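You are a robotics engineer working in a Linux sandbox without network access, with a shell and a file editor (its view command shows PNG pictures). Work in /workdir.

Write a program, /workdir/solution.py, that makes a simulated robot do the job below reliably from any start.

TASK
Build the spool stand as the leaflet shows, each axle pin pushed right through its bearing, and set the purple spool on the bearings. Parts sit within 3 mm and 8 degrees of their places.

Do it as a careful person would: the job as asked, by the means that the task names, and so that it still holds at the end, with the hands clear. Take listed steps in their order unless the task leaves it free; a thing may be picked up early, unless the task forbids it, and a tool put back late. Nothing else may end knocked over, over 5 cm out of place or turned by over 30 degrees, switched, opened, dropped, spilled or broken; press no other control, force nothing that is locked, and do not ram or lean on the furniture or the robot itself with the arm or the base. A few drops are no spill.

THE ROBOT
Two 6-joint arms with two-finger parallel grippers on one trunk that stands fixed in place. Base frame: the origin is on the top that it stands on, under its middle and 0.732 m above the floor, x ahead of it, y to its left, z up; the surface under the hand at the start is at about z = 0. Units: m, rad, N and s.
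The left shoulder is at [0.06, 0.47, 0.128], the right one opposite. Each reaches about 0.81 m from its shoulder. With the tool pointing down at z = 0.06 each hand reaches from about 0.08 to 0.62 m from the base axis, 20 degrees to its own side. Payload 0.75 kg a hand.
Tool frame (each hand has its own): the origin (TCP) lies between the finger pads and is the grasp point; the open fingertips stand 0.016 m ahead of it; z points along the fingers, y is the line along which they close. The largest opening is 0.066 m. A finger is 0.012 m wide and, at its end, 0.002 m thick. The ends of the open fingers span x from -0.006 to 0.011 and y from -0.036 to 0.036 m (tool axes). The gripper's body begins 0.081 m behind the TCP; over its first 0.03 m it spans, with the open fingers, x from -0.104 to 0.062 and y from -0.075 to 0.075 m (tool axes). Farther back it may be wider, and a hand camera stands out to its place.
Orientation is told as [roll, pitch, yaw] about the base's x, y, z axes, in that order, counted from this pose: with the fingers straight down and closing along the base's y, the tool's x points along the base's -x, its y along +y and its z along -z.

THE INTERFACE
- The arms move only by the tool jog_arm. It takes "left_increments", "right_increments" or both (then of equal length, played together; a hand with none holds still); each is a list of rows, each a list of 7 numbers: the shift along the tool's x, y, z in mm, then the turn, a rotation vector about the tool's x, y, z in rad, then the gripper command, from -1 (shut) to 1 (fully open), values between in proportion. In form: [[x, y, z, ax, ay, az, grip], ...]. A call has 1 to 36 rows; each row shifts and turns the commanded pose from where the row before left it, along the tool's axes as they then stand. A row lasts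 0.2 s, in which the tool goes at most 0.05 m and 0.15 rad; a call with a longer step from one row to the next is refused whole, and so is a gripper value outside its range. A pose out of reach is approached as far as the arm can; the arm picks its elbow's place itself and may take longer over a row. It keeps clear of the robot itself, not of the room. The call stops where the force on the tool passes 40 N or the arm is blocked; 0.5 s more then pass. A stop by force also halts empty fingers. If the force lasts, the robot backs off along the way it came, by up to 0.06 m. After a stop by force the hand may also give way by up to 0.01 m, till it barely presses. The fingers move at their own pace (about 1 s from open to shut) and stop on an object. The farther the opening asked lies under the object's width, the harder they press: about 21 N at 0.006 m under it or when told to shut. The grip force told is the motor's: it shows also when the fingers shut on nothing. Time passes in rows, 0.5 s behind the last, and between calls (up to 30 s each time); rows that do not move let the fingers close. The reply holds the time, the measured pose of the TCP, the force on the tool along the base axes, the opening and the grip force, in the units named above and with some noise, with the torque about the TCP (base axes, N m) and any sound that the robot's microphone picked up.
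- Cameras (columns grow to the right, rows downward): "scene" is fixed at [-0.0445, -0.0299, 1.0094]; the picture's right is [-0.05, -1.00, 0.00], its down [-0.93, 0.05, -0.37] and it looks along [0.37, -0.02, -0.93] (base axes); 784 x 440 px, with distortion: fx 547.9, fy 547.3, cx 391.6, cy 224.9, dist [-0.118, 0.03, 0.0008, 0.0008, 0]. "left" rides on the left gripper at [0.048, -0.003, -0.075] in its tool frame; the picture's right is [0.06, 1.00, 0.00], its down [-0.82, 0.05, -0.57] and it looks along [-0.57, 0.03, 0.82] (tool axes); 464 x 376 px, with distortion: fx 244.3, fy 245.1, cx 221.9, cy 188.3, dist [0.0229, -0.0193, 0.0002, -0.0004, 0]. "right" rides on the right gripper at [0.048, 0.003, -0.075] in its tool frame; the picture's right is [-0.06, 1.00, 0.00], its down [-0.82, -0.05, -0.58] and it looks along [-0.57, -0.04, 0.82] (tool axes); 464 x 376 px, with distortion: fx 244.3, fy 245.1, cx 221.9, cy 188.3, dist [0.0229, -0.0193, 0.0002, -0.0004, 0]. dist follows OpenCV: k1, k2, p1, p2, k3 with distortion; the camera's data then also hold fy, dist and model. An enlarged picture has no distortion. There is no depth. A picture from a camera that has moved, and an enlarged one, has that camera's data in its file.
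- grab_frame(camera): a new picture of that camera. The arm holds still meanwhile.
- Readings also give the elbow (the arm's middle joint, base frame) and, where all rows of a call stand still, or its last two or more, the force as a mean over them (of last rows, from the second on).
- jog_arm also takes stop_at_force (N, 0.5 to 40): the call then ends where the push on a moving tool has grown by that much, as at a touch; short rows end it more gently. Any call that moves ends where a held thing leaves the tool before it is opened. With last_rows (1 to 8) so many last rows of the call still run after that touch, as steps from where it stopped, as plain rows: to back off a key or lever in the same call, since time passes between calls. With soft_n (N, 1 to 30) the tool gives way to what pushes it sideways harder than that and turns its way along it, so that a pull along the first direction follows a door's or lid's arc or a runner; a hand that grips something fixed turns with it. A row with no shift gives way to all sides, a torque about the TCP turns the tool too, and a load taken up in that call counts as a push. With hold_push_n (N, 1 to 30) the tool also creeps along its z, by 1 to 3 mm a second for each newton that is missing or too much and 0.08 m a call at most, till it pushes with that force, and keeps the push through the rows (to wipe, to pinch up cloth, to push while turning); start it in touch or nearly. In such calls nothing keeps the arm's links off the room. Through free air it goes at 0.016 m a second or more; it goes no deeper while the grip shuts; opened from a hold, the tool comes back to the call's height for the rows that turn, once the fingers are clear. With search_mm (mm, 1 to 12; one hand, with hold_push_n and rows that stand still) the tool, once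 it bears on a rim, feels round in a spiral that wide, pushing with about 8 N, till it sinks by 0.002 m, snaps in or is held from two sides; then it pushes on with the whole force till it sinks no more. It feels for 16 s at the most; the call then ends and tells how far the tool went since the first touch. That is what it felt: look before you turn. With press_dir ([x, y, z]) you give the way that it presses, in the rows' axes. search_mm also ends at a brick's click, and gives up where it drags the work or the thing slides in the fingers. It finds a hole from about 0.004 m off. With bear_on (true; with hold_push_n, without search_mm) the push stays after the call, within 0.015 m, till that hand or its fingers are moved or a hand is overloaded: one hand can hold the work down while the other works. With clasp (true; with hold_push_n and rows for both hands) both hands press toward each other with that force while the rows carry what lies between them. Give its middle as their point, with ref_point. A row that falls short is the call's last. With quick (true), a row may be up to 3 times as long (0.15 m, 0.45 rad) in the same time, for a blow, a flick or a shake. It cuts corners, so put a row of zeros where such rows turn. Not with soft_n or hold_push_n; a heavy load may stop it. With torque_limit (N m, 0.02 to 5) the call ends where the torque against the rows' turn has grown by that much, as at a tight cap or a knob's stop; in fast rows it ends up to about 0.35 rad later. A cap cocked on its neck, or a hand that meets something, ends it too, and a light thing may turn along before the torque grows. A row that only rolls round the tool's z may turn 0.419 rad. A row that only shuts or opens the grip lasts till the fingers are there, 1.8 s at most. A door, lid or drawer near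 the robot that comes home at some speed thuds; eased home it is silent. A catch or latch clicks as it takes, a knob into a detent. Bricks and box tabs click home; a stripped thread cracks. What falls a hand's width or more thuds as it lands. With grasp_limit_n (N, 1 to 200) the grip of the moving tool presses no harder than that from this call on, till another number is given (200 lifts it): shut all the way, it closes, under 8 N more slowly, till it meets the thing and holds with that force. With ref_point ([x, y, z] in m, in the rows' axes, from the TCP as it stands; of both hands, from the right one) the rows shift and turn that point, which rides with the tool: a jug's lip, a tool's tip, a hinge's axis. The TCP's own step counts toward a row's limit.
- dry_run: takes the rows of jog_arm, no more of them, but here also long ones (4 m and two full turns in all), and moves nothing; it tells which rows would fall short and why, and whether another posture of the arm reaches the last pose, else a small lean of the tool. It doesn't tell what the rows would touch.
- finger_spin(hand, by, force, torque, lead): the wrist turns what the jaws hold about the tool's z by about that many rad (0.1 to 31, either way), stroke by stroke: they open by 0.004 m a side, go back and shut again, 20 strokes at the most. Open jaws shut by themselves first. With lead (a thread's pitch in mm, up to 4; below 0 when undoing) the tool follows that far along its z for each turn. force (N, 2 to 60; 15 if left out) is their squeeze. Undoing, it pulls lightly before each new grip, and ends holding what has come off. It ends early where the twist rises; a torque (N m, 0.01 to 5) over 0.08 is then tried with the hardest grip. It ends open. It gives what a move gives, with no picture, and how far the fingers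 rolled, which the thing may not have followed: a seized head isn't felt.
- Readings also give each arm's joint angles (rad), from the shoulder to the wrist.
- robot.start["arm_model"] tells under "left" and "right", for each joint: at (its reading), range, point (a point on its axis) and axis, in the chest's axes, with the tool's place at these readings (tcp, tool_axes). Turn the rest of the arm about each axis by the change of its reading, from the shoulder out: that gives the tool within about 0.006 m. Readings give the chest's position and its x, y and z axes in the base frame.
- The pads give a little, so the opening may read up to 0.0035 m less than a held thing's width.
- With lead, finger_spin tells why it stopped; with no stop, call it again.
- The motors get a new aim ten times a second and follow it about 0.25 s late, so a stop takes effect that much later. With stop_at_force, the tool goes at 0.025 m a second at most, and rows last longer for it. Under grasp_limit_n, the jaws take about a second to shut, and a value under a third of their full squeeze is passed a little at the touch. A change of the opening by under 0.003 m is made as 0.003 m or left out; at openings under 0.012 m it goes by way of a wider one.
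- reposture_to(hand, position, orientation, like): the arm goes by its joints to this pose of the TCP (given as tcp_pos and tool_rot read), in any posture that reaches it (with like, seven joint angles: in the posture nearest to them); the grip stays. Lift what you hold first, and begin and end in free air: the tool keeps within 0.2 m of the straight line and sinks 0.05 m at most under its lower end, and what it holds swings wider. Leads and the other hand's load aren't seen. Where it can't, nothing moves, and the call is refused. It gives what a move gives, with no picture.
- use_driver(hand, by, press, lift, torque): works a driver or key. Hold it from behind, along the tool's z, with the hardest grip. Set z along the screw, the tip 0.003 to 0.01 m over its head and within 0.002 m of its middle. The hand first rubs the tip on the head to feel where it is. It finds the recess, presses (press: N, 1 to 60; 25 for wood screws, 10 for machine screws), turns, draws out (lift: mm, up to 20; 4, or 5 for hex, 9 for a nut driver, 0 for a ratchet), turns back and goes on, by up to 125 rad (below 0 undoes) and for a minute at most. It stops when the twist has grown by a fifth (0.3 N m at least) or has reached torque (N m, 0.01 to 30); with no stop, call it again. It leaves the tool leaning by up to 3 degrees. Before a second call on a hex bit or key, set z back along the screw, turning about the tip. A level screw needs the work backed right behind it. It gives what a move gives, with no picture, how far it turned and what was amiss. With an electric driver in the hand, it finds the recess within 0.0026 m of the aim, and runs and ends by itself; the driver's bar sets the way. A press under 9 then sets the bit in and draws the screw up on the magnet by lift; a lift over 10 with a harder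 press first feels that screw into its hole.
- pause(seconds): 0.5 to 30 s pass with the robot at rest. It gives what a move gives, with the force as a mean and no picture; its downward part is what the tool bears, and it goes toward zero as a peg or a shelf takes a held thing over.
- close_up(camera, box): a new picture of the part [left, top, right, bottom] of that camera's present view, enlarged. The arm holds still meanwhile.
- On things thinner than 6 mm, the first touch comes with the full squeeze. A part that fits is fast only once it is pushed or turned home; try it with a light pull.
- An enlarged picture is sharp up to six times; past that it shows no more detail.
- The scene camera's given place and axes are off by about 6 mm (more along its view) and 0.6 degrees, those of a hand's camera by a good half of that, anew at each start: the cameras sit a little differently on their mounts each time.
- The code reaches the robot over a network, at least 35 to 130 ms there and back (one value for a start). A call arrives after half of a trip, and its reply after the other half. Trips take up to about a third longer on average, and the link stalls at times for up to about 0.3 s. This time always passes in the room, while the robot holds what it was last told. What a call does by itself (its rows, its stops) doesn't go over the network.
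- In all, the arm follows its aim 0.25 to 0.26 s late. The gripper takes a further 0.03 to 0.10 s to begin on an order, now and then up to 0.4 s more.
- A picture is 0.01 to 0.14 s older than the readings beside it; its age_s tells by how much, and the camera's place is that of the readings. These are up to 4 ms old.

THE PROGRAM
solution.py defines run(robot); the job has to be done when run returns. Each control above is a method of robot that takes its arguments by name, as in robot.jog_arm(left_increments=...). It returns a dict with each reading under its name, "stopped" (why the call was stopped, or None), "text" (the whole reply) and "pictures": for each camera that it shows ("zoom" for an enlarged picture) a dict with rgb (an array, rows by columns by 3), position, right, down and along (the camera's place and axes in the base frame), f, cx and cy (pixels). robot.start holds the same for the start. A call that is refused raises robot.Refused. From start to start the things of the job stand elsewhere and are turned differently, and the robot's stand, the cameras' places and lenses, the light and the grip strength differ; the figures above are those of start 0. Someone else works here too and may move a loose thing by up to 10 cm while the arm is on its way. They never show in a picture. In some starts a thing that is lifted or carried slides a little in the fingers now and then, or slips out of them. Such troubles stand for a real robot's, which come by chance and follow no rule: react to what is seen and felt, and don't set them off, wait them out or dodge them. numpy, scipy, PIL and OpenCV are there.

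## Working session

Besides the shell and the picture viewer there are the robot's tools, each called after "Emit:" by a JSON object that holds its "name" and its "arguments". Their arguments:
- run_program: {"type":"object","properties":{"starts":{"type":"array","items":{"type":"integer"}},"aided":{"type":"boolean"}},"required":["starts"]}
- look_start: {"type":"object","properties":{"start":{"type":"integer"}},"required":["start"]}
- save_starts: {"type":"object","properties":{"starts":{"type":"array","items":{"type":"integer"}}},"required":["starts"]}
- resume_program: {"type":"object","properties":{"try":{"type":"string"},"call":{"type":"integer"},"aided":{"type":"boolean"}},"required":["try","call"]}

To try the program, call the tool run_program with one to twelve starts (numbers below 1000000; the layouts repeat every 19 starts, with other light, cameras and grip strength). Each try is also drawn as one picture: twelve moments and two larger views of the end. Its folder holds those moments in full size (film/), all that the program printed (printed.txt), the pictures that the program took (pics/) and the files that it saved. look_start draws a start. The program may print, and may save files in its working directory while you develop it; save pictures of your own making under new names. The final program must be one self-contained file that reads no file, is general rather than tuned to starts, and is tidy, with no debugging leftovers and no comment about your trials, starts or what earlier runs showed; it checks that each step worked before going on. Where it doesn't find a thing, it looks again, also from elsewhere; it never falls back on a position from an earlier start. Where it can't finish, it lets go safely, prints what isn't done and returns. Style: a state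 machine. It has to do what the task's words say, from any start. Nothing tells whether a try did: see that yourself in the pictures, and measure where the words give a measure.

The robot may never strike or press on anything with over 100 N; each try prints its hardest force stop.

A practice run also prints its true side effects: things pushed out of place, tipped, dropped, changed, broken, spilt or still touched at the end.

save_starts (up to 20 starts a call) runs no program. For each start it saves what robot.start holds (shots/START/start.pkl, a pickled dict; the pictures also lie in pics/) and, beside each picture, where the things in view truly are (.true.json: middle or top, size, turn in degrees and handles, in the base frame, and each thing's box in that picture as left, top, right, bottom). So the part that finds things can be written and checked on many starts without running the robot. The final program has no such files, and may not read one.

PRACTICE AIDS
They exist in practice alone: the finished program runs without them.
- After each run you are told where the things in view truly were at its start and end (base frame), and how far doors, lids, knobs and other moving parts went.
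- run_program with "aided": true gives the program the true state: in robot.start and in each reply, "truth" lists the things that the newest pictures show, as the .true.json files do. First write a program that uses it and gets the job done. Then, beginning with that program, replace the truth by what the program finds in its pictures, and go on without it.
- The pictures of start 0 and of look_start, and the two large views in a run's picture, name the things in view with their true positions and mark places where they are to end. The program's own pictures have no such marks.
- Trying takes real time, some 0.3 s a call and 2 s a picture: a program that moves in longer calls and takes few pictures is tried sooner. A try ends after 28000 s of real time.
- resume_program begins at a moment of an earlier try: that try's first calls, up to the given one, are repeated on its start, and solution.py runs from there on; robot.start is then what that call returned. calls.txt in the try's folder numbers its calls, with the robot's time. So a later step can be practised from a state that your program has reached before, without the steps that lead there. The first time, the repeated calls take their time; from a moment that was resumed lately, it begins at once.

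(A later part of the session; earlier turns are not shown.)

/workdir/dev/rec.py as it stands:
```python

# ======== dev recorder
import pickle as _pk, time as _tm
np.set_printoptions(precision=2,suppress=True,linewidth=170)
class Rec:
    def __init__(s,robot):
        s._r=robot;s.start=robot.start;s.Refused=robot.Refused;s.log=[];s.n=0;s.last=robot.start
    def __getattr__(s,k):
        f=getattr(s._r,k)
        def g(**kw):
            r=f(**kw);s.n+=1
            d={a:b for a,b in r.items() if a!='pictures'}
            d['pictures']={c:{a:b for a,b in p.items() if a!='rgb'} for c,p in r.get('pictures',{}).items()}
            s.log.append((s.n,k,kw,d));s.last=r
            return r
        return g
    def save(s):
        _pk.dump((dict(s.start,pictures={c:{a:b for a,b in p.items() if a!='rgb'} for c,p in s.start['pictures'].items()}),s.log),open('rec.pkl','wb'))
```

```bash
cd /workdir; ls; wc -l dev/src/*; cat dev/mk.sh dev/res.sh; cat dev/dbg.py
```

```text
__pycache__
dev
pics
runs
shots
solution.py
start0
  104 dev/src/a_geom.py
  356 dev/src/b_vision.py
  200 dev/src/b_wshapes.py
  223 dev/src/c_arm.py
   92 dev/src/d_hand.py
  102 dev/src/e_room.py
  843 dev/src/f_job.py
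 1920 total
#!/bin/bash
# mk.sh probe.py : sources + recorder + probe -> solution.py
cd /workdir; cat $(ls dev/src/*.py | grep -v "${2:-NONE}") dev/rec.py $1 > solution.py; python3 -m py_compile solution.py
#!/bin/bash
# res.sh RUN_startS call ['extra python (indented 4)'] : build a solution that resumes from a checkpoint
cd /workdir; cat dev/dbg.py > /tmp/res.py; cat >> /tmp/res.py <<X
def main(robot):
    Job.MOST_TROUBLES=4;job,state=restore(robot,'$1',$2)
$3
    job.run(state)
X
dev/mk.sh /tmp/res.py

# ======== dev tracing
import functools as _ft, traceback as _tb, os as _os
_LOG=open('trace.txt','w');_R=[None]
def tw(T): return (to_twist(T)*[1,1,1,57.3,57.3,57.3]).round(1)
def log(*a): print(_R[0].n,*a,file=_LOG,flush=True)
_NM={id(STAND):'stand',id(PIN):'pin',id(PIN_HEAD):'head',id(BEARING):'bearing',id(SPOOL):'spool'}
def _wrap(cls,name,after):
    f=getattr(cls,name)
    @_ft.wraps(f)
    def g(self,*a,**k):
        r=f(self,*a,**k);after(self,r,*a,**k);return r
    setattr(cls,name,g)
_FITS=[]
def _find(s,r,shape,place,*a,**k):
    log('   find',_NM.get(id(shape),'?'),round(float(r.support),2),r.count,'at',tw(r.place),'moved',tw(inv(place)@r.place))
    _FITS.append((_R[0].n,_NM.get(id(shape),'?'),r.pose,s.camera,s.blockers))
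_wrap(Look,'find',_find)
_wrap(Look,'spot',lambda s,r,shape,*a,**k: log('   spot',_NM[id(shape)],[(*p[:3,3].round().astype(int).tolist(),'up' if abs(p[2,1])>.7 else round(np.degrees(heading(p)))) for p in r]) if shape not in(STAND,SPOOL) or not r else None)
_wrap(Drive,'settle',lambda s,r,t,*a,**k: log('   settle',r,(gap(s.tip(),t)*[1,1,1,57,57,57]).round(1),'q',s.q))
_wrap(Drive,'bear_down',lambda s,r,f: log('   bear',s.force,_R[0].last.get(s.name+'_mean force'),tw(s.tip())[:3]))
_wrap(Drive,'grip',lambda s,r,o: log('   grip',round(o),'->',round(s.width,1)))
_wrap(Drive,'go',lambda s,r,t,*a,**k: log('   go',(gap(s.tip(),t)*[1,1,1,57,57,57]).round(1),'w',round(s.width,1),s.force) if not k.get('free',True) else None)
_wrap(Hand,'find_fingers',lambda s,r,v: log('   fingers',r,tw(inv(FINGERTIP)@s.mount@s.tip_in_camera)))
_wrap(Crew,'calibrate',lambda s,r,h: log('  calibrated',h.name,(h.state[:6]*1e3).round(),tw(h.stand)))
_wrap(Hand,'agree',lambda h,r,*a: log('  agreed',h.name,(h.state[:6]*1e3).round(),tw(h.stand)))
_wrap(Crew,'find_cradle',lambda s,r,h: log('  cradle',tw(inv(s.room.stand.place)@r)))
_wrap(Job,'see_pin_and_stand',lambda s,r,h: log('  pin in hand',tw(inv(h.held))[:3],'tip at hole',apply(inv(r)@h.tip()@h.held,[0,SHAFT_LENGTH,0]).round(1),tw(inv(r)@h.tip()@h.held)[3:]))
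_wrap(Job,'spool_offset',lambda s,r,*a: log('  spool offset',r[1]))
_wrap(Crew,'find_rack',lambda s,r: log('  rack',r))
def _trace(name):
    f=globals()[name]
    def g(*a,**k):
        r=f(*a,**k);log('  ',name,r[0] if isinstance(r,tuple) else r,np.round(getattr(a[0],'shares',0),2));return r
    globals()[name]=g
for _n in('shows_seated_bearing','find_chocks','find_board'): _trace(_n)
import io as _io,types as _ty
_CK={}
class _P(_pk.Pickler):
    def persistent_id(s,o):
        if isinstance(o,Rec): return ('robot',)
        if isinstance(o,np.ndarray): return ('none',) if o.size>100000 else None
        if isinstance(o,_ty.FunctionType) and o.__name__=='<lambda>': return ('none',)
        if isinstance(o,_ty.MethodType): return ('method',o.__name__)
        if isinstance(o,type) and o.__name__=='Refused': return ('refused',)
        if isinstance(o,(type,Shape)):
            for k,v in globals().items():
                if v is o: return ('g',k)
def _checkpoint(job,name):
    b=_io.BytesIO();_P(b).dump(job.__dict__);_CK.setdefault(_R[0].n,(name,b.getvalue()))
def restore(robot,run,call):
    import glob
    name,b=_pk.load(open(glob.glob(f'/workdir/runs/{run}')[0]+'/ck.pkl','rb'))[call];job=Job.__new__(Job)
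    class U(_pk.Unpickler):
        def persistent_load(s,p): return {'robot':lambda:robot,'none':lambda:None,'method':lambda:getattr(job,p[1]),'refused':lambda:robot.Refused,'g':lambda:globals()[p[1]]}[p[0]]()
    job.__dict__.update(U(_io.BytesIO(b)).load());robot.n=call
    return job,getattr(job,name)
def _state(name):
    f=getattr(Job,name)
    @_ft.wraps(f)
    def g(self):
        log(name.upper(),self.hand and self.hand.name,'t',_R[0].last.get('t',''))
        _checkpoint(self,name)
        try: return f(self)
        except Exception as e: log('  !!',repr(e));raise
    setattr(Job,name,g)
for _n in 'survey get_bearings search choose assign square_pin put_back locate grasp park_spool seat_bearing check_bearing relay insert_pin press_pin hold_stand watch_stand check_pin set_spool check_spool recover topple_pin inspect finish'.split():
    if hasattr(Job,_n): _state(_n)
def run(robot):
    robot=_R[0]=Rec(robot)
    try: main(robot)
    except Exception: log(_tb.format_exc());print(_tb.format_exc()[-900:])
    finally: robot.save();_pk.dump(_CK,open('ck.pkl','wb'));_pk.dump(_FITS,open('fits.pkl','wb'));print('calls',robot.n)
def main(robot):
    Job.MOST_TROUBLES=4;job=Job(robot);job.run(job.survey)
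```

```bash
cd /workdir; sed -n 1,330p dev/src/f_job.py
```

```text
# ---------------------------------------------------------------- ways to look at things and to hold them

PIN_GRIPS = [shift(0, y, z) @ posture(-90, lean) for lean, y, z in ((20, -9.5, -3), (0, -9.5, -3), (-15, -11, -1.5))]
PIN_START = SHAFT_LENGTH + 3
PIN_HOVER = shift(0, -PIN_START - 9, 2)
LEANS = (0, -10, 10, -20, 20, -30, 30, -40, 40)
STAND_REACHES = [10, 7, 5, 3, 3, 2, 1.2, 1.0]
PERCHES = (0, 8, 20)
EASES = (1, 0.6, 0.3, 0.01)


def sights(point, facings, leans, distances, ahead=0):
    """Fingertip poses from which the hand's camera sees a point that lies so far along the fingers and so far ahead."""
    return [shift(*point) @ posture(facing, lean) @ shift(ahead, 0, -distance)
            for distance in distances for lean in leans for facing in facings]


def close_sights(thing, aside=0):
    """Poses for a close look at a thing; with aside, from that many degrees farther round it and from farther off."""
    facing, leans, distance, ahead = {PIN: (-90, (20, 0, -20), 30, 0), BEARING: (90, (-10, 0, -25), 32, 20),
                                      SPOOL: (0, (20, 0, -20, -35), 100, 10)}[thing.shape]
    if thing.upended:
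        leans = (0, 10, -20)
    facing += np.degrees(heading(thing.place)) + aside
    return [pose for sides in ((0, 180), (45, 225, 135, 315), (90, 270)) for pose in
            sights(thing.at, np.add(facing, sides), leans, np.add(distance + 30 * bool(aside), (0, 40)), ahead)]


def grips(thing):
    """Fingertip poses to take a thing by, the best first. What is upended is taken aslant, so that it can be turned over."""
    place = thing.place
    if thing.shape is PIN and thing.upended:
        poses = [place @ turn(y=rad(roll)) @ shift(0, -8, -2) @ posture(-90, -52) for roll in range(0, 360, 45)]
    elif thing.shape is PIN:
        poses = [place @ shift(0, -HEAD_LENGTH / 2, -2) @ posture(facing, lean) for lean in LEANS[:7] for facing in (-90, 90)]
    elif thing.upended:
        under = place @ turn(x=-np.copysign(np.pi / 2, place[2, 1])) @ shift(z=-1.6)
        poses = [under @ posture(facing, lean) @ shift(x=np.clip(lean / 5, -4.5, 4.5))
                 for lean in (-48, 0, -10, 10) for facing in range(0, 360, 15)]
        poses = [pose for pose in poses if abs(pose[2, 1]) < 0.25]
    else:
        above = 45 if thing.shape is SPOOL else 3
        poses = [place @ posture(facing, lean) @ shift(z=-above) for lean in LEANS for facing in (0, 180)]
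    return [pose for pose in poses if pose[2, 2] < -0.6]


def pinches(hole, gap):
    """Fingertip poses with one finger behind the head of a pin that stands out by a gap, and one behind the rail."""
    middle = hole @ shift(y=RAIL_HALF - (HEAD_LENGTH + gap) / 2)
    return [middle @ posture(facing, lean) @ shift(z=-3.2) for lean in LEANS[:7] for facing in (0, 180)]


def holds(pocket):
    """Fingertip poses, in the stand's frame, that press on the plate across from a pocket and lean away from it."""
    end, side = np.sign(pocket.seat[:2, 3])
    return [shift(-10 * end, -39 * side, PLATE_TOP + 1.5) @ turn(x=side * rad(away), y=-end * rad(along)) @ posture(-side * 90 + facing)
            for facing in (0, 30, -30, 60, -60, 90, -90) for away in (15, 25, 35) for along in (0, 15)]


def settings(place, held):
    """Fingertip poses that bring a round thing to a place, however it is turned about its axis; upright hands first."""
    poses = [place @ turn(z=flip) @ turn(y=rad(angle)) @ inv(held) for angle in range(0, 360, 5) for flip in (0, np.pi)]
    return sorted((pose for pose in poses if pose[2, 2] < -0.6), key=lambda pose: pose[2, 2])


def layings(shape, held):
    """Fingertip poses that lay a pin on its side, or a bearing on its face, at the origin."""
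    if shape is BEARING:
        return settings(BEARING.rests[-1], held)[::4]
    return [pose for rest in PIN.rests[:12:2] for pose in settings(rest, held)[:2]]


def over_walls(pose, width):
    """A pose in the stand's frame, raised or lowered till the fingertips are just clear of the rails."""
    lowest = apply(pose, np.vstack([finger(width, side, 1) for side in (1, -1)]))[:, 2].min()
    return shift(z=RAIL_TOP + 2.3 - lowest) @ pose


# ---------------------------------------------------------------- moving and looking

class Crew:
    """Both hands and the scene camera at work in the room, one hand at a time."""

    def __init__(self, robot):
        self.hands = [Hand(robot, name) for name in ("left", "right")]
        self.scene, self.scene_error = Camera(robot, "scene"), np.eye(4)
        self.room = Room()
        self.margin, self.overview, self.helper = 30, None, None

    def nearest_first(self, point):
        return sorted(self.hands, key=lambda hand: norm(hand.shoulder - point))

    def other(self, hand):
        return self.hands[1 - self.hands.index(hand)]

    def ease(self, hand, pose, skip=(), width=OPEN):
        """How well a hand can take a pose: from 1, with room and reach to spare, down to 0, not at all."""
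        points = hand_points(width)
        placed = apply(pose, points)
        room = min(self.room.clearance(placed, list(skip) + [hand.thing]), placed[points[:, 2] < -80, 2].min() - BOARD_Z)
        q = hand.solve(pose, 0.1) if room > self.margin / 4 else None
        if q is None:
            return 0.0
        return min(ramp(room / self.margin, 0.2, 1), ramp(q[2], 0.45, 0.9), ramp(abs(q[5]), 3.3, 2.8))

    def pick(self, hand, poses, skip=(), width=OPEN):
        """The first pose that the hand takes with ease, else the one that it takes best; or None."""
        best, most = None, 0.0
        for pose in poses:
            ease = self.ease(hand, pose, skip, width)
            if ease == 1:
                return pose
            if ease > most:
                best, most = pose, ease
        return best

    def need(self, hand, poses, skip=(), width=OPEN):
        pose = self.pick(hand, poses, skip, width)
        if pose is None:
            raise Trouble(f"the {hand.name} hand has no room or reach for its next step")
        return pose

    def route(self, hand, q, target, width):
        """Up, across and down to a pose, as low as the way is clear; or None."""
        points = hand_points(width)
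        load = np.vstack(hand.thing.shape.placed(hand.held)) if hand.thing else points

        def clear(pose):
            own, carried = apply(pose, points), apply(pose, load)
            return min(self.room.clearance(np.vstack([own, carried]), [hand.thing]),
                       own[:, 2].min() - PARTS_TOP, carried[:, 2].min() - FIXTURE_TOP) > self.margin

        for height in range(55, 320, 12):
            up, over = (shift(z=max(0, height - pose[2, 3])) @ pose for pose in (hand.tip(q), target))
            if clear(up) and clear(over):
                rise, above = hand.line(q, up), hand.solve(over, 0.03)
                if rise is None or above is None:
                    return None
                across, down = hand.swing(rise[-1], above), hand.line(above, target)
                if down and all(clear(hand.tip(between)) for between in across):
                    return rise + across + across[-1:] + down
        return None

    def travel(self, hand, target, opening=None):
        """Takes a hand to a pose, once the other one is out of the way or stationed to help."""
        if not self.helper:
            self.rest(self.other(hand))
        self.move(hand, target, opening)

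    def move(self, hand, target, opening):
        width = max(hand.width, opening or 0)
        path = self.route(hand, hand.q, target, width)
        if path is None:
            back = self.route(hand, hand.q, self.resting_pose(hand), width)
            onward = back and self.route(hand, back[-1], target, width)
            path = onward and back + onward
        if not path:
            raise Trouble(f"no clear way for the {hand.name} hand")
        hand.follow(path, opening)

    def station(self, hand):
        """A hand stays where it is to help, and the other one keeps clear of it."""
        self.helper, self.room.helper = hand, cKDTree(np.vstack([apply(hand.tip(), hand_points(hand.width))] + hand.load_solids()))

    @staticmethod
    def resting_pose(hand):
        return shift(*hand.shoulder) @ shift(220, hand.side * 20, 110) @ DOWN

    def rest(self, hand):
        if not hand.synced or norm(gap(hand.tip(), self.resting_pose(hand))[:3]) > 40:
            self.move(hand, self.resting_pose(hand), None if hand.thing else OPEN)

    def scene_look(self):
        return Look(self.scene.picture(), inv(self.scene_error) @ self.scene.first.pose)

    def look_from(self, hand, poses):
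        """A look from the best of some poses, or None where none will do."""
        pose = self.pick(hand, poses)
        if pose is None:
            return None
        self.travel(hand, pose, OPEN)
        return hand.look()

    def overviews(self, aims):
        """Looks and their cameras: by the scene camera, then by the hands' at each of some points from two sides."""
        for hand in self.hands:
            self.rest(hand)
        yield self.scene_look(), self.scene
        for aim, facing in itertools.product(aims, (90, 0)):
            hand = self.nearest_first(aim)[0]
            facings = np.degrees(heading(self.room.board)) + hand.side * (facing + np.array([0, 180, -25, 25]))
            look = self.look_from(hand, sights(aim, facings, (-10, 5, -25), (110, 160, 210), 80))
            if look:
                yield look, hand.camera

    def find_rack(self):
        """The middle of the largest dark patch on the board, which is where the bearings are kept."""
        room, points = self.room, apply(self.room.board, grid(BOARD_X - 8, BOARD_Y - 8, 4))
        for hand in self.hands:
            self.rest(hand)
        hidden_by = [solid for thing in room.things() for solid in thing.shape.placed(thing.place)]
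        return best_place(correlate(darkness(self.scene_look().top_view(points, hidden_by)), np.ones((9, 41))), points)[1]

    def fit_stand(self, look, expected, hidden_by=(), sigmas=(8, 2, 0.015, 0.08)):
        """Fits the stand where it is expected, or else wherever the picture shows it."""
        def places():
            yield expected
            for place in look.spot(STAND, self.room.level):
                yield place @ turn(z=np.pi * (np.cos(heading(place) - heading(expected)) < 0))

        for place in places():
            heads = [apply(place @ pocket.hole, HEAD) for pocket in self.room.pockets if pocket.has_pin]
            fit = look.find(STAND, place, resting(place, *sigmas), STAND_REACHES, 3 * sigmas[0], list(hidden_by) + heads)
            if fit.count > 50 and fit.support > (0.7 if fit.count < 200 else 0.55):
                return fit
        return None

    def see_stand(self, hand, look, hidden_by=()):
        """The stand's place as this hand sees it now."""
        fit = self.fit_stand(look, self.room.stand.place, hidden_by)
        if fit is None:
            raise Trouble("the stand is not to be seen where it was")
        hand.expect_stand(fit.place, 5, 0.05)
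        hand.learn(look, fit)
        self.room.stand.place = hand.stand
        return fit.place

    def calibrate(self, hand):
        """Looks at the stand from three sides, to learn where the hand and its fingertips truly are."""
        stand, side, sightings = self.room.stand, hand.side, []
        hand.forget_offsets()
        hand.expect_stand(stand.place, 15, 0.02)
        hidden_by = SPOOL.placed(self.room.spool.place) if self.room.spool else []
        for facing, lean, distance in ((90, 22, 130), (0, 0, 90), (90, 22, 60), (40, 10, 120), (-40, 0, 150), (130, 10, 150)):
            look = self.look_from(hand, sights(stand.at, [side * facing], (lean, lean - 15, lean - 30),
                                               np.add(distance, (0, 40, 80, 120, 160)), 10))
            fit = look and self.fit_stand(look, hand.stand, hidden_by, (12, 8, 0.06, 0.1))
            if fit:
                hand.enlarge(look, STAND, fit.place, 5)
                fit = look.find(STAND, fit.place, resting(fit.place, 8, 8, 0.05, 0.1), STAND_REACHES[4:], 0, hidden_by)
                hand.learn(look, fit)
                sightings.append((look, fit))
            if len(sightings) >= 3 and hand.find_fingers([look.view for look, _ in sightings]):
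                hand.forget_offsets()
                hand.expect_stand(stand.place, 15, 0.02)
                for look, fit in sightings:
                    hand.learn(look, fit)
                return
        raise Trouble(f"the {hand.name} hand could not get its bearings from the stand")

    def find_cradle(self, hand):
        """The place between the chocks, where the spool cannot roll."""
        room, points = self.room, apply(self.room.board, grid(BOARD_X - 8, BOARD_Y - 8, 2) + [0, 0, CHOCK_TOP / 2])
        hidden_by = SPOOL.placed(room.spool.place) + STAND.placed(room.stand.place)
        darks = [darkness(self.scene_look().top_view(points, hidden_by))]
        for back in (0, 80, -60):
            aim = apply(room.board, [0, hand.side * (0.7 * BOARD_Y + back), 0])
            look = self.look_from(hand, sights(aim, np.array([0, -30, 30, -90]) * hand.side, (25, 10, -5), (170, 200, 240)))
            if look:
                darks.append(darkness(look.top_view(points, hidden_by)))
            dark = darks[0]
            for newer in darks[1:]:
                dark = np.where(np.isnan(newer), dark, newer)
            score, point = find_chocks(dark, points)
            if score > 0.3 and len(darks) > 1:
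                return shift(point[0], point[1], BOARD_Z + SPOOL_RADIUS) @ turn(z=heading(room.board))
        raise Trouble("the chocks for the spool are not to be seen")

    def free_places(self):
        """Points of the bare board, those that both hands reach best first."""
        points = apply(self.room.board, grid(BOARD_X, BOARD_Y, 4))
        bare = np.pad(darkness(self.overview.top_view(points))[1:-1, 1:-1] < 0.5, 1)
        wide = 4 * cv2.distanceTransform(bare.astype(np.uint8), cv2.DIST_L2, 5) > 26
        points = [point for point in points[::5, ::5][wide[::5, ::5]] if self.room.clearance(point[None]) > 36]
        return sorted(points, key=lambda point: max(norm(point - hand.shoulder) for hand in self.hands))


# ---------------------------------------------------------------- the job

class Job(Crew):
    """The state machine: each state is a method that does one step, checks it and returns the next state."""

    MOST_TROUBLES, MOST_STEPS = 20, 400

    def __init__(self, robot):
        super().__init__(robot)
        self.refusal = robot.Refused
        self.calibrated = self.spool_seated = False
        self.hand = self.thing = self.pocket = self.goal = self.wanted = self.lost = None
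        self.fitter = self.pin_grip = self.hold = self.taken_at = self.spool_goal = None

    def run(self, state):
        troubles = 0
        for _ in range(self.MOST_STEPS):
            try:
                state = state()
            except (Trouble, self.refusal) as trouble:
                print(f"Trouble in {state.__name__}: {trouble}")
                state, troubles = self.recover, troubles + 1
            if state is None or troubles > self.MOST_TROUBLES:
                break
        self.finish()

    def survey(self):
        """With both hands out of the way, finds the board, the stand and the spool."""
        room = self.room
        for hand in self.hands:
            self.rest(hand)
        look = self.scene_look()
        if room.board is None or not self.calibrated:
            clearness, board = find_board(look)
            if clearness < 0.25:
                raise Trouble("the kit board is not to be seen")
            room.board = board
        self.watch(look)
        if not room.stand:
            self.wanted = STAND
            return self.search
        return self.choose if self.calibrated else self.get_bearings

    def watch(self, look):
        """Notes the stand and the spool where a look shows them, unless that is about where they were."""
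        room = self.room
        for shape, known in ((STAND, room.stand), (SPOOL, room.spool)):
            for place in look.spot(shape, room.level, 0.75 if known else 0.45)[:1]:
                place = levelled(look.find(shape, place, resting(place, 10, 1, 0.01, 0.2), [10, 7, 5, 4, 3]).place)
                if not known:
                    setattr(room, "stand" if shape is STAND else "spool", Thing(shape, place))
```

```bash
cd /workdir; sed -n 331,720p dev/src/f_job.py
```

```text
                elif known.strays(place, 25, 15):
                    known.place = place @ turn(z=np.pi * (np.cos(heading(place) - heading(known.place)) < 0))

    def get_bearings(self):
        """Both hands learn where they are; the scene camera's error follows from that."""
        room = self.room
        for hand in self.hands[::-1]:
            self.calibrate(hand)
        for hand, belief in [(hand, (self.other(hand).state, self.other(hand).covariance)) for hand in self.hands]:
            hand.agree(*belief)
        error = shift(*room.stand.at - np.mean([hand.stand[:3, 3] for hand in self.hands], axis=0))
        error[2, 3] = 0
        self.scene_error, room.board = error @ self.scene_error, inv(error) @ room.board
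        for thing in room.things():
            thing.place = inv(error) @ thing.place
        self.calibrated, self.margin = True, 10
        return self.choose

    def search(self):
        """Looks for another thing of the wanted kind: where one was lost or at the rack, then, if none is known, all over."""
        room, shape = self.room, self.wanted
        near, self.lost, known = self.lost.at if self.lost else self.find_rack(), None, len(room.things(shape))
        points = apply(room.board, grid(BOARD_X + 100, BOARD_Y + 100, 25).reshape(-1, 3))
        points = np.array(sorted((point for point in points if room.level(point) is not None), key=lambda point: norm(point - near)))
        all_over = sorted(apply(room.board, grid(0, 280, 140)[0]), key=lambda point: norm(point - near))
        for aims, within in (([near], points[norm(points - near, axis=1) < 130]), (all_over, points)):
            for look, camera in self.overviews(aims):
                close = within if camera is self.scene else within[norm(within - look.camera[:3, 3], axis=1) < 400]
                for part in itertools.chain([look], look.tiles(camera, close) if shape in (PIN, BEARING) else ()):
                    if shape in (STAND, SPOOL):
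                        self.watch(part)
                    else:
                        for place in part.spot(shape, room.level, 0.4, PERCHES[:1] if camera is self.scene else PERCHES):
                            room.note(shape, place)
                    if len(room.things(shape)) > known:
                        return self.choose if self.calibrated else self.get_bearings
            if known:
                return self.choose
        room.mistaken = []
        for pocket in room.pockets:
            pocket.doubtful = shape is BEARING and not pocket.has_bearing
        raise Trouble("a part is nowhere to be seen")

    def spool_in_the_way(self):
        room, points = self.room, hand_points(46)
        if room.cradle is not None and not room.spool.strays(room.cradle, 30, 20):
            return False
        pockets = [pocket for pocket in room.pockets if not pocket.pin_home]
        poses = [room.stand.place @ pocket.hole @ shift(z=up) @ DOWN for pocket in pockets for up in (3, 30)]
        return (any(room.spool.distance(apply(pose, points)) < 15 for pose in poses)
                or any(not self.fitting(pocket) and self.fitting(pocket, room.spool) for pocket in pockets))

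    def choose(self):
        """Decides what comes next in the leaflet's order."""
        room = self.room
        if self.spool_seated:
            return None
        self.pocket = next((pocket for pocket in room.pockets if pocket.doubtful), None)
        if self.pocket:
            return self.check_bearing
        self.overview = self.scene_look()
        self.watch(self.overview)
        if self.lost:
            self.wanted = self.lost.shape
            return self.search
        empty = [pocket for pocket in room.pockets if not pocket.has_bearing]
        unpinned = [pocket for pocket in room.pockets if not pocket.pin_home]
        if not room.spool or not unpinned:
            self.wanted, self.goal = SPOOL, self.watch_stand
        elif self.spool_in_the_way():
            self.wanted, self.goal = SPOOL, self.park_spool
            if room.cradle is None:
                room.cradle = self.find_cradle(self.nearest_first(room.spool.at)[0])
                return self.choose
        elif empty:
            self.wanted, self.goal, self.pocket = BEARING, self.seat_bearing, empty[0]
        else:
            self.wanted, self.goal, self.pocket = PIN, self.hold_stand, unpinned[0]
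            if self.pocket.has_pin:
                return self.check_pin
        return self.assign if room.things(self.wanted) else self.search

    def assign(self):
        """Decides which hand takes which thing of the wanted kind, and how."""
        room = self.room
        things = sorted(room.things(self.wanted), key=lambda thing: (thing.failures, norm(thing.at - room.stand.at)))
        if self.wanted is PIN:
            fitting = self.fitting(self.pocket)
            if fitting is None:
                raise Trouble("no hand can get at the pin's hole")
            self.fitter, self.pin_grip, self.hold = fitting
            for thing in things:
                if not thing.upended and self.ease(self.fitter, thing.place @ self.pin_grip, [thing], 32):
                    self.hand, self.thing = self.fitter, thing
                    return self.locate
            self.goal = self.relay
        for thing in things:
            for hand in self.nearest_first(thing.at)[::(-1) ** thing.failures]:
                if self.pick(hand, grips(thing), [thing], thing.handling[1]) is not None:
                    self.hand, self.thing = hand, thing
                    return self.locate
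        room.loose = []
        raise Trouble("no hand can get at the next part")

    def fitting(self, pocket, ignored=None):
        """The hand that pushes in a pocket's pin, its grip, and the other hand's hold on the stand; or None."""
        stand, hole = self.room.stand, self.room.stand.place @ pocket.hole
        hand, holder = self.nearest_first(apply(hole, [0, -100, 0]))
        for least, grip in itertools.product(EASES, PIN_GRIPS):
            poses = [hole @ back @ grip for back in (shift(), PIN_HOVER, shift(z=30) @ PIN_HOVER, shift(z=30))]
            if all(self.ease(hand, pose, [stand, ignored], 26) >= least for pose in poses):
                taken = cKDTree(np.vstack([apply(pose, hand_points(26)) for pose in poses]))
                for hold in holds(pocket):
                    pose = stand.place @ hold
                    apart = min(taken.query(apply(shift(z=z) @ pose, hand_points(30)))[0].min() for z in (0, 45))
                    if apart > 30 and self.ease(holder, pose, [stand, ignored], 0) >= least:
                        return hand, grip, hold
        return None

    def locate(self):
        """Takes a close look at the chosen thing."""
        hand, thing, room = self.hand, self.thing, self.room
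        shape, small = thing.shape, thing.shape is not SPOOL
        for aside in (0, 135, 60):
            look = self.look_from(hand, close_sights(thing, aside))
            if look and small:
                look = look.closer(hand.camera, thing.at, 24)
            places = look.spot(shape, room.level, 0.4, PERCHES if small else PERCHES[:1]) if look else []
            for place in sorted(filter(lambda place: not room.is_fitted(Thing(shape, place)), places),
                                key=lambda place: norm(place[:3, 3] - thing.at))[:1]:
                fit = (look.find(shape, place, [8, 8, 8, 0.3, 0.3, 0.3], [3, 3, 2, 2, 1.5, 1, 0.7]) if small else
                       look.find(shape, place, resting(place, 4, 1, 0.01, 0.15), [6, 4, 3, 2, 1, 1]))
                if fit.support > 0.55:
                    strayed, tilt = thing.strays(fit.place, 15, 25), abs(fit.place[2, 1])
                    thing.place = levelled(unrolled(fit.place)) if tilt < 0.1 else unrolled(fit.place) if tilt < 0.95 else fit.place
                    thing.confirmed = True
                    return self.choose if strayed else self.grasp
        room.mistaken += [] if thing.confirmed else [thing]
        self.forget(thing)
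        return self.choose

    def forget(self, thing):
        if thing is self.room.spool:
            self.room.spool = None
        else:
            self.room.loose, self.lost = [other for other in self.room.loose if other is not thing], thing

    def grasp(self):
        """Takes the chosen thing and lifts it."""
        hand, thing = self.hand, self.thing
        width, opening, height = thing.handling
        poses = [thing.place @ self.pin_grip] if self.goal == self.hold_stand else grips(thing)
        grip = self.pick(hand, poses, [thing], opening)
        if grip is None:
            return self.choose
        turned = norm(gap(hand.tip(), grip)[3:]) > rad(35)
        self.travel(hand, shift(z=height) @ grip, opening)
        if turned and (thing.shape is PIN or thing.upended):
            fit = hand.look().closer(hand.camera, thing.at, 20).find(thing.shape, thing.place, [4, 4, 4, 0.05, 0.05, 0.05], [3, 2, 1.5, 1, 0.7], 10)
            if fit.support > 0.6:
                grip, thing.place = (shift(*fit.place[:3, 3] - thing.at) @ pose for pose in (grip, thing.place))
                hand.go(shift(z=height) @ grip)
        self.taken_at = grip
        hand.go(grip, step=8)
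        if not hand.settle(grip, [2, 1.5, 2] if thing.shape is SPOOL else [1, 1, 0.9]) and gap(hand.tip(), grip)[2] < -4:
            raise Trouble("the fingers did not get down to the part")
        hand.grip(0)
        if not -2.5 < hand.width - width < 1.5:
            self.forget(thing)
            raise Trouble(f"the fingers closed to {hand.width:.1f} mm, not to the part's {width:.0f} mm")
        x, _, z = (inv(hand.tip()) @ grip)[:3, 3]
        hand.take(thing, shift(x, 0, z) @ inv(grip) @ thing.place)
        self.room.loose = [other for other in self.room.loose if other is not thing]
        hand.go(shift(z=22) @ grip, step=8, free=False)
        return self.goal

    def let_go(self, hand, opening, rise):
        hand.take(None, None)
        hand.grip(opening)
        hand.go(shift(z=rise) @ hand.tip(), step=12)

    def put_down(self, hand, pose):
        """Sets the held thing down, with the fingertips at that pose."""
        thing, held = hand.thing, hand.held
        self.travel(hand, shift(z=16) @ pose)
        hand.settle(shift(z=16) @ pose, [1.5, 1, 2])
        hand.go(shift(z=-1) @ pose, step=4, free=False)
        thing.place = pose @ held if abs((pose @ held)[2, 1]) > 0.9 else unrolled(pose @ held)
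        self.room.loose += [] if thing.shape is SPOOL else [thing]
        self.let_go(hand, thing.handling[1], thing.handling[2] + 3)

    def park_spool(self):
        hand, spool = self.hand, self.thing
        self.see_held_spool(hand, hand.look())
        self.put_down(hand, self.need(hand, settings(self.room.cradle, hand.held), width=SPOOL_WIDTH))
        spool.place = self.room.cradle
        return self.choose

    def see_held(self, hand, look, sigmas, reaches, hidden_by=()):
        """Measures how the held thing sits in the fingers; tells whether it could."""
        fit = look.find(hand.thing.shape, hand.tip() @ hand.held, sigmas, reaches, hidden_by=hidden_by)
        if fit.support > 0.6:
            hand.held = inv(hand.tip()) @ fit.place
        return fit.support > 0.6

    def see_held_spool(self, hand, look):
        self.see_held(hand, look, [6, 0.7, 6, 0.02, 0.01, 0.02], [8, 5, 3, 2, 1])

    def seating(self, hand, held, width):
        """The fingertip pose, in the stand's frame, from which a bearing that is held so drops into the pocket; or None."""
        stand = self.room.stand
        pose = self.pick(hand, (stand.place @ over_walls(pose, width) for pose in settings(self.pocket.seat, held)), [stand], width + 12)
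        return None if pose is None else inv(stand.place) @ pose

    def seat_bearing(self):
        """Lowers the held bearing into its pocket and lets it drop."""
        hand, pocket, room = self.hand, self.pocket, self.room
        if hand.thing.upended:
            look = hand.look()
            hand.enlarge(look, BEARING, hand.tip() @ hand.held, 6)
            self.see_held(hand, look, [2, 2, 2, 0.1, 0.1, 0.1], [3, 2, 1, 1])
        stand, release = room.stand.place, self.seating(hand, hand.held, hand.width)
        if release is None:
            hand.thing.failures += 1
            return self.relay
        hover = shift(z=RAIL_TOP + BEARING_RADIUS + 2 - (release @ hand.held)[2, 3]) @ release
        self.travel(hand, stand @ shift(z=5) @ hover)
        for _ in range(3):
            seen = self.see_stand(hand, hand.look(), hand.load_solids())
            if Thing(STAND, stand).strays(seen, 12, 8):
                return self.seat_bearing
            hand.go(seen @ hover)
            hand.settle(seen @ hover, [1.2, 0.5, 1], apply(inv(release), (release @ hand.held)[:3, 3] - [0, 0, 10]), seen[:3, :3])
            hand.go(seen @ release, step=4, free=False)
            if gap(hand.tip(), seen @ release)[2] > -3.5:
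                pocket.doubtful, self.lost = True, Thing(BEARING, seen @ pocket.seat)
                self.let_go(hand, hand.width + 13, 25)
                return self.check_bearing
            hand.go(seen @ shift(z=3) @ hover, step=6, free=False)
        raise Trouble("the bearing does not go into the slot")

    def check_bearing(self):
        """Looks whether a pocket holds a bearing."""
        hand, pocket = self.hand, self.pocket
        seat = self.room.stand.place @ pocket.seat
        if norm((inv(hand.tip()) @ seat)[:3, 3] - [0, 0, 35]) > 10 or hand.tip()[2, 2] > -0.85:
            facings = np.degrees(heading(seat)) + np.array([0, 180, 30, -30, 150, -150])
            self.travel(hand, self.need(hand, sights(seat[:3, 3], facings, LEANS[:7], (38, 60, 100))), OPEN)
        look = hand.look()
        stand = self.see_stand(hand, look)
        hand.enlarge(look, BEARING, stand @ pocket.seat, 14)
        pocket.has_bearing, pocket.doubtful = shows_seated_bearing(look, stand, pocket.seat), False
        if pocket.has_bearing:
            self.lost = None
        return self.choose

    def relay(self):
        """Lays the held thing on the bare board, where and how it can be taken well for fitting."""
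        hand, shape = self.hand, self.hand.thing.shape
        self.goal = self.relay
        for least, point, pose in itertools.product(EASES, self.free_places()[:30], layings(shape, hand.held)):
            pose = shift(*point) @ pose
            if self.ease(hand, pose, width=36) >= least and (
                    shape is BEARING or self.ease(self.fitter, unrolled(pose @ hand.held) @ self.pin_grip, width=32) >= least):
                self.put_down(hand, pose)
                return self.choose
        raise Trouble("no free place to lay the part down")

    def see_pin_and_stand(self, hand):
        """Measures the held pin and the stand in one look; returns the pose of the pin's hole."""
        look = hand.look()
        hand.enlarge(look, PIN, hand.tip() @ hand.held, 8)
        if not self.see_held(hand, look, [1, 3, 2, 0.08, 0.03, 0.02], [3, 2, 1, 1], STAND.placed(self.room.stand.place)[1:]):
            raise Trouble("the pin is not in the fingers as it was taken")
        return self.see_stand(hand, look, hand.load_solids()) @ self.pocket.hole

    def hold_stand(self):
        """The free hand presses the stand onto the board, so that the pin cannot push it along."""
        hand, holder, room = self.hand, self.other(self.hand), self.room
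        stand = room.stand.place
        waits = [stand @ self.pocket.hole @ shift(0, -back, up) @ PIN_HOVER @ inv(hand.held) for back, up in ((15, 15), (0, 10))]
        self.travel(hand, self.need(hand, waits, [room.stand], 24))
        self.station(hand)
        self.travel(holder, self.need(holder, [shift(z=45) @ stand @ self.hold], width=30), 30)
        seen = self.see_stand(holder, holder.look())
        if Thing(STAND, stand).strays(seen, 12, 8):
            self.dismiss_helper()
            return self.put_back
        holder.go(shift(z=25) @ seen @ self.hold, opening=1)
        holder.settle(shift(z=25) @ seen @ self.hold, [2, 1, 2], axes=seen[:3, :3])
        holder.go(shift(z=0.5) @ seen @ self.hold, step=5, free=False)
        self.station(holder)
        holder.bear_down(20)
        if abs(gap(holder.tip(), seen @ self.hold)[2]) > 3.5:
            raise Trouble("the fingertips do not stand on the stand's plate")
        return self.insert_pin

    def dismiss_helper(self):
        helper, self.helper, self.room.helper = self.helper, None, None
        if helper and not helper.thing:
            if helper.load:
                helper.bear_down(0)
            helper.go(shift(z=45) @ helper.tip(), step=8)
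            self.rest(helper)

    def insert_pin(self):
        """Lines the held pin up with its hole and pushes it in."""
        hand, pocket, room = self.hand, self.pocket, self.room
        self.travel(hand, self.need(hand, [room.stand.place @ pocket.hole @ PIN_HOVER @ inv(hand.held)], [room.stand], 24))
        seen = self.see_pin_and_stand(hand)
        for _ in range(3):
            start = seen @ shift(y=-PIN_START) @ inv(hand.held)
            hand.go(start, step=6)
            hand.settle(start, [0.6, 1.5, 0.6], apply(hand.held, [0, SHAFT_LENGTH, 0]), seen[:3, :3])
            seen = self.see_pin_and_stand(hand)
            if norm(apply(inv(seen) @ hand.tip() @ hand.held, [0, SHAFT_LENGTH, 0])[::2]) < 1.0:
                break
        pin, held = hand.thing, hand.held
        push = hand.line(hand.q, seen @ shift(y=3) @ inv(held), 2)
        if push is None:
            raise Trouble("the hole is out of reach")
        hand.take(None, None)
        pocket.has_pin = True
        hand.follow(push, free=False)
        seen = self.see_stand(hand, hand.look(), PIN.placed(hand.tip() @ held)) @ pocket.hole
        if (inv(seen) @ hand.tip() @ held)[1, 3] < -8:
            hand.go(hand.tip() @ held @ shift(y=-PIN_START) @ inv(held), step=3, free=False)
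            hand.take(pin, held)
            pocket.has_pin = False
            raise Trouble("the pin does not go in")
        hand.follow([hand.q], free=False)
        self.let_go(hand, 26, 22)
        self.dismiss_helper()
        return self.check_pin

    def check_pin(self):
        """Measures the gap between the pin's head and the wall, and how the head is turned."""
        pocket, room = self.pocket, self.room
        hole = room.stand.place @ pocket.hole
        options = ((hand, self.pick(hand, pinches(hole, 2), [room.stand], 46)) for hand in self.nearest_first(hole[:3, 3]))
        hand, pinch = next((option for option in options if option[1] is not None), (self.hand, None))
        if pinch is None:
            raise Trouble("no hand can get at the pin")
        self.hand = hand
        self.travel(hand, shift(z=24) @ pinch, 46)
        look = hand.look()
        hole = self.see_stand(hand, look) @ pocket.hole
        hand.enlarge(look, PIN, hole @ shift(y=-4), 10)
        fit = max((look.find(PIN_HEAD, hole @ turn(y=rad(roll)), [1, 8, 1, 0.03, 0.2, 0.03], [3, 2, 1, 1], 18)
                   for roll in (0, -15, 15)), key=lambda fit: fit.count)
        off = to_twist(inv(hole) @ fit.place)
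        pocket.has_pin = fit.support > 0.6 and norm(off[:3:2]) < 3.5
        pocket.pin_gap, pocket.pin_roll = -off[1], wrap(off[4], np.pi / 4)
        if not pocket.has_pin:
            self.lost = Thing(PIN, hole)
            raise Trouble("the pin is not in its hole")
        pocket.touches += 1
        if pocket.pin_gap > 1.2:
            if pocket.touches > 6:
                raise Trouble("the pin does not go home")
            return self.press_pin
        if abs(pocket.pin_roll) > rad(5) and pocket.touches < 5:
            return self.square_pin
        pocket.pin_home = True
        return self.choose

    def press_pin(self):
        """Pinches the pin home between its head and the rail, so that the stand is not pushed along."""
        hand, pocket, room = self.hand, self.pocket, self.room
        hole, opening = room.stand.place @ pocket.hole, min(2 * RAIL_HALF + HEAD_LENGTH + pocket.pin_gap + 10, OPEN)
        pinch = self.need(hand, pinches(hole, pocket.pin_gap), [room.stand], opening)
        hand.go(shift(z=14) @ pinch, step=8, opening=opening)
        hand.go(pinch, step=5)
        hand.settle(pinch, [1.2, 1.5, 0.8], axes=hole[:3, :3])
        hand.grip(0)
        self.let_go(hand, 44, 22)
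        return self.check_pin

    def square_pin(self):
        """Takes the pin's head as it is turned, and turns a flat of it to the top."""
        room, pocket, hand = self.room, self.pocket, self.hand
        hole = room.stand.place @ pocket.hole
        grip = inv(hole) @ self.need(hand, [hole @ shift(y=-1.5) @ grip for grip in PIN_GRIPS], [room.stand], 26)
        turned = turn(y=pocket.pin_roll) @ grip
        self.travel(hand, shift(z=20) @ hole @ turned, 26)
        hole = self.see_stand(hand, hand.look()) @ pocket.hole
        hand.go(hole @ turned, step=6)
        hand.settle(hole @ turned, [0.8, 1, 1], axes=hole[:3, :3])
        hand.grip(0)
        hand.go(hole @ grip, step=1, free=False)
```

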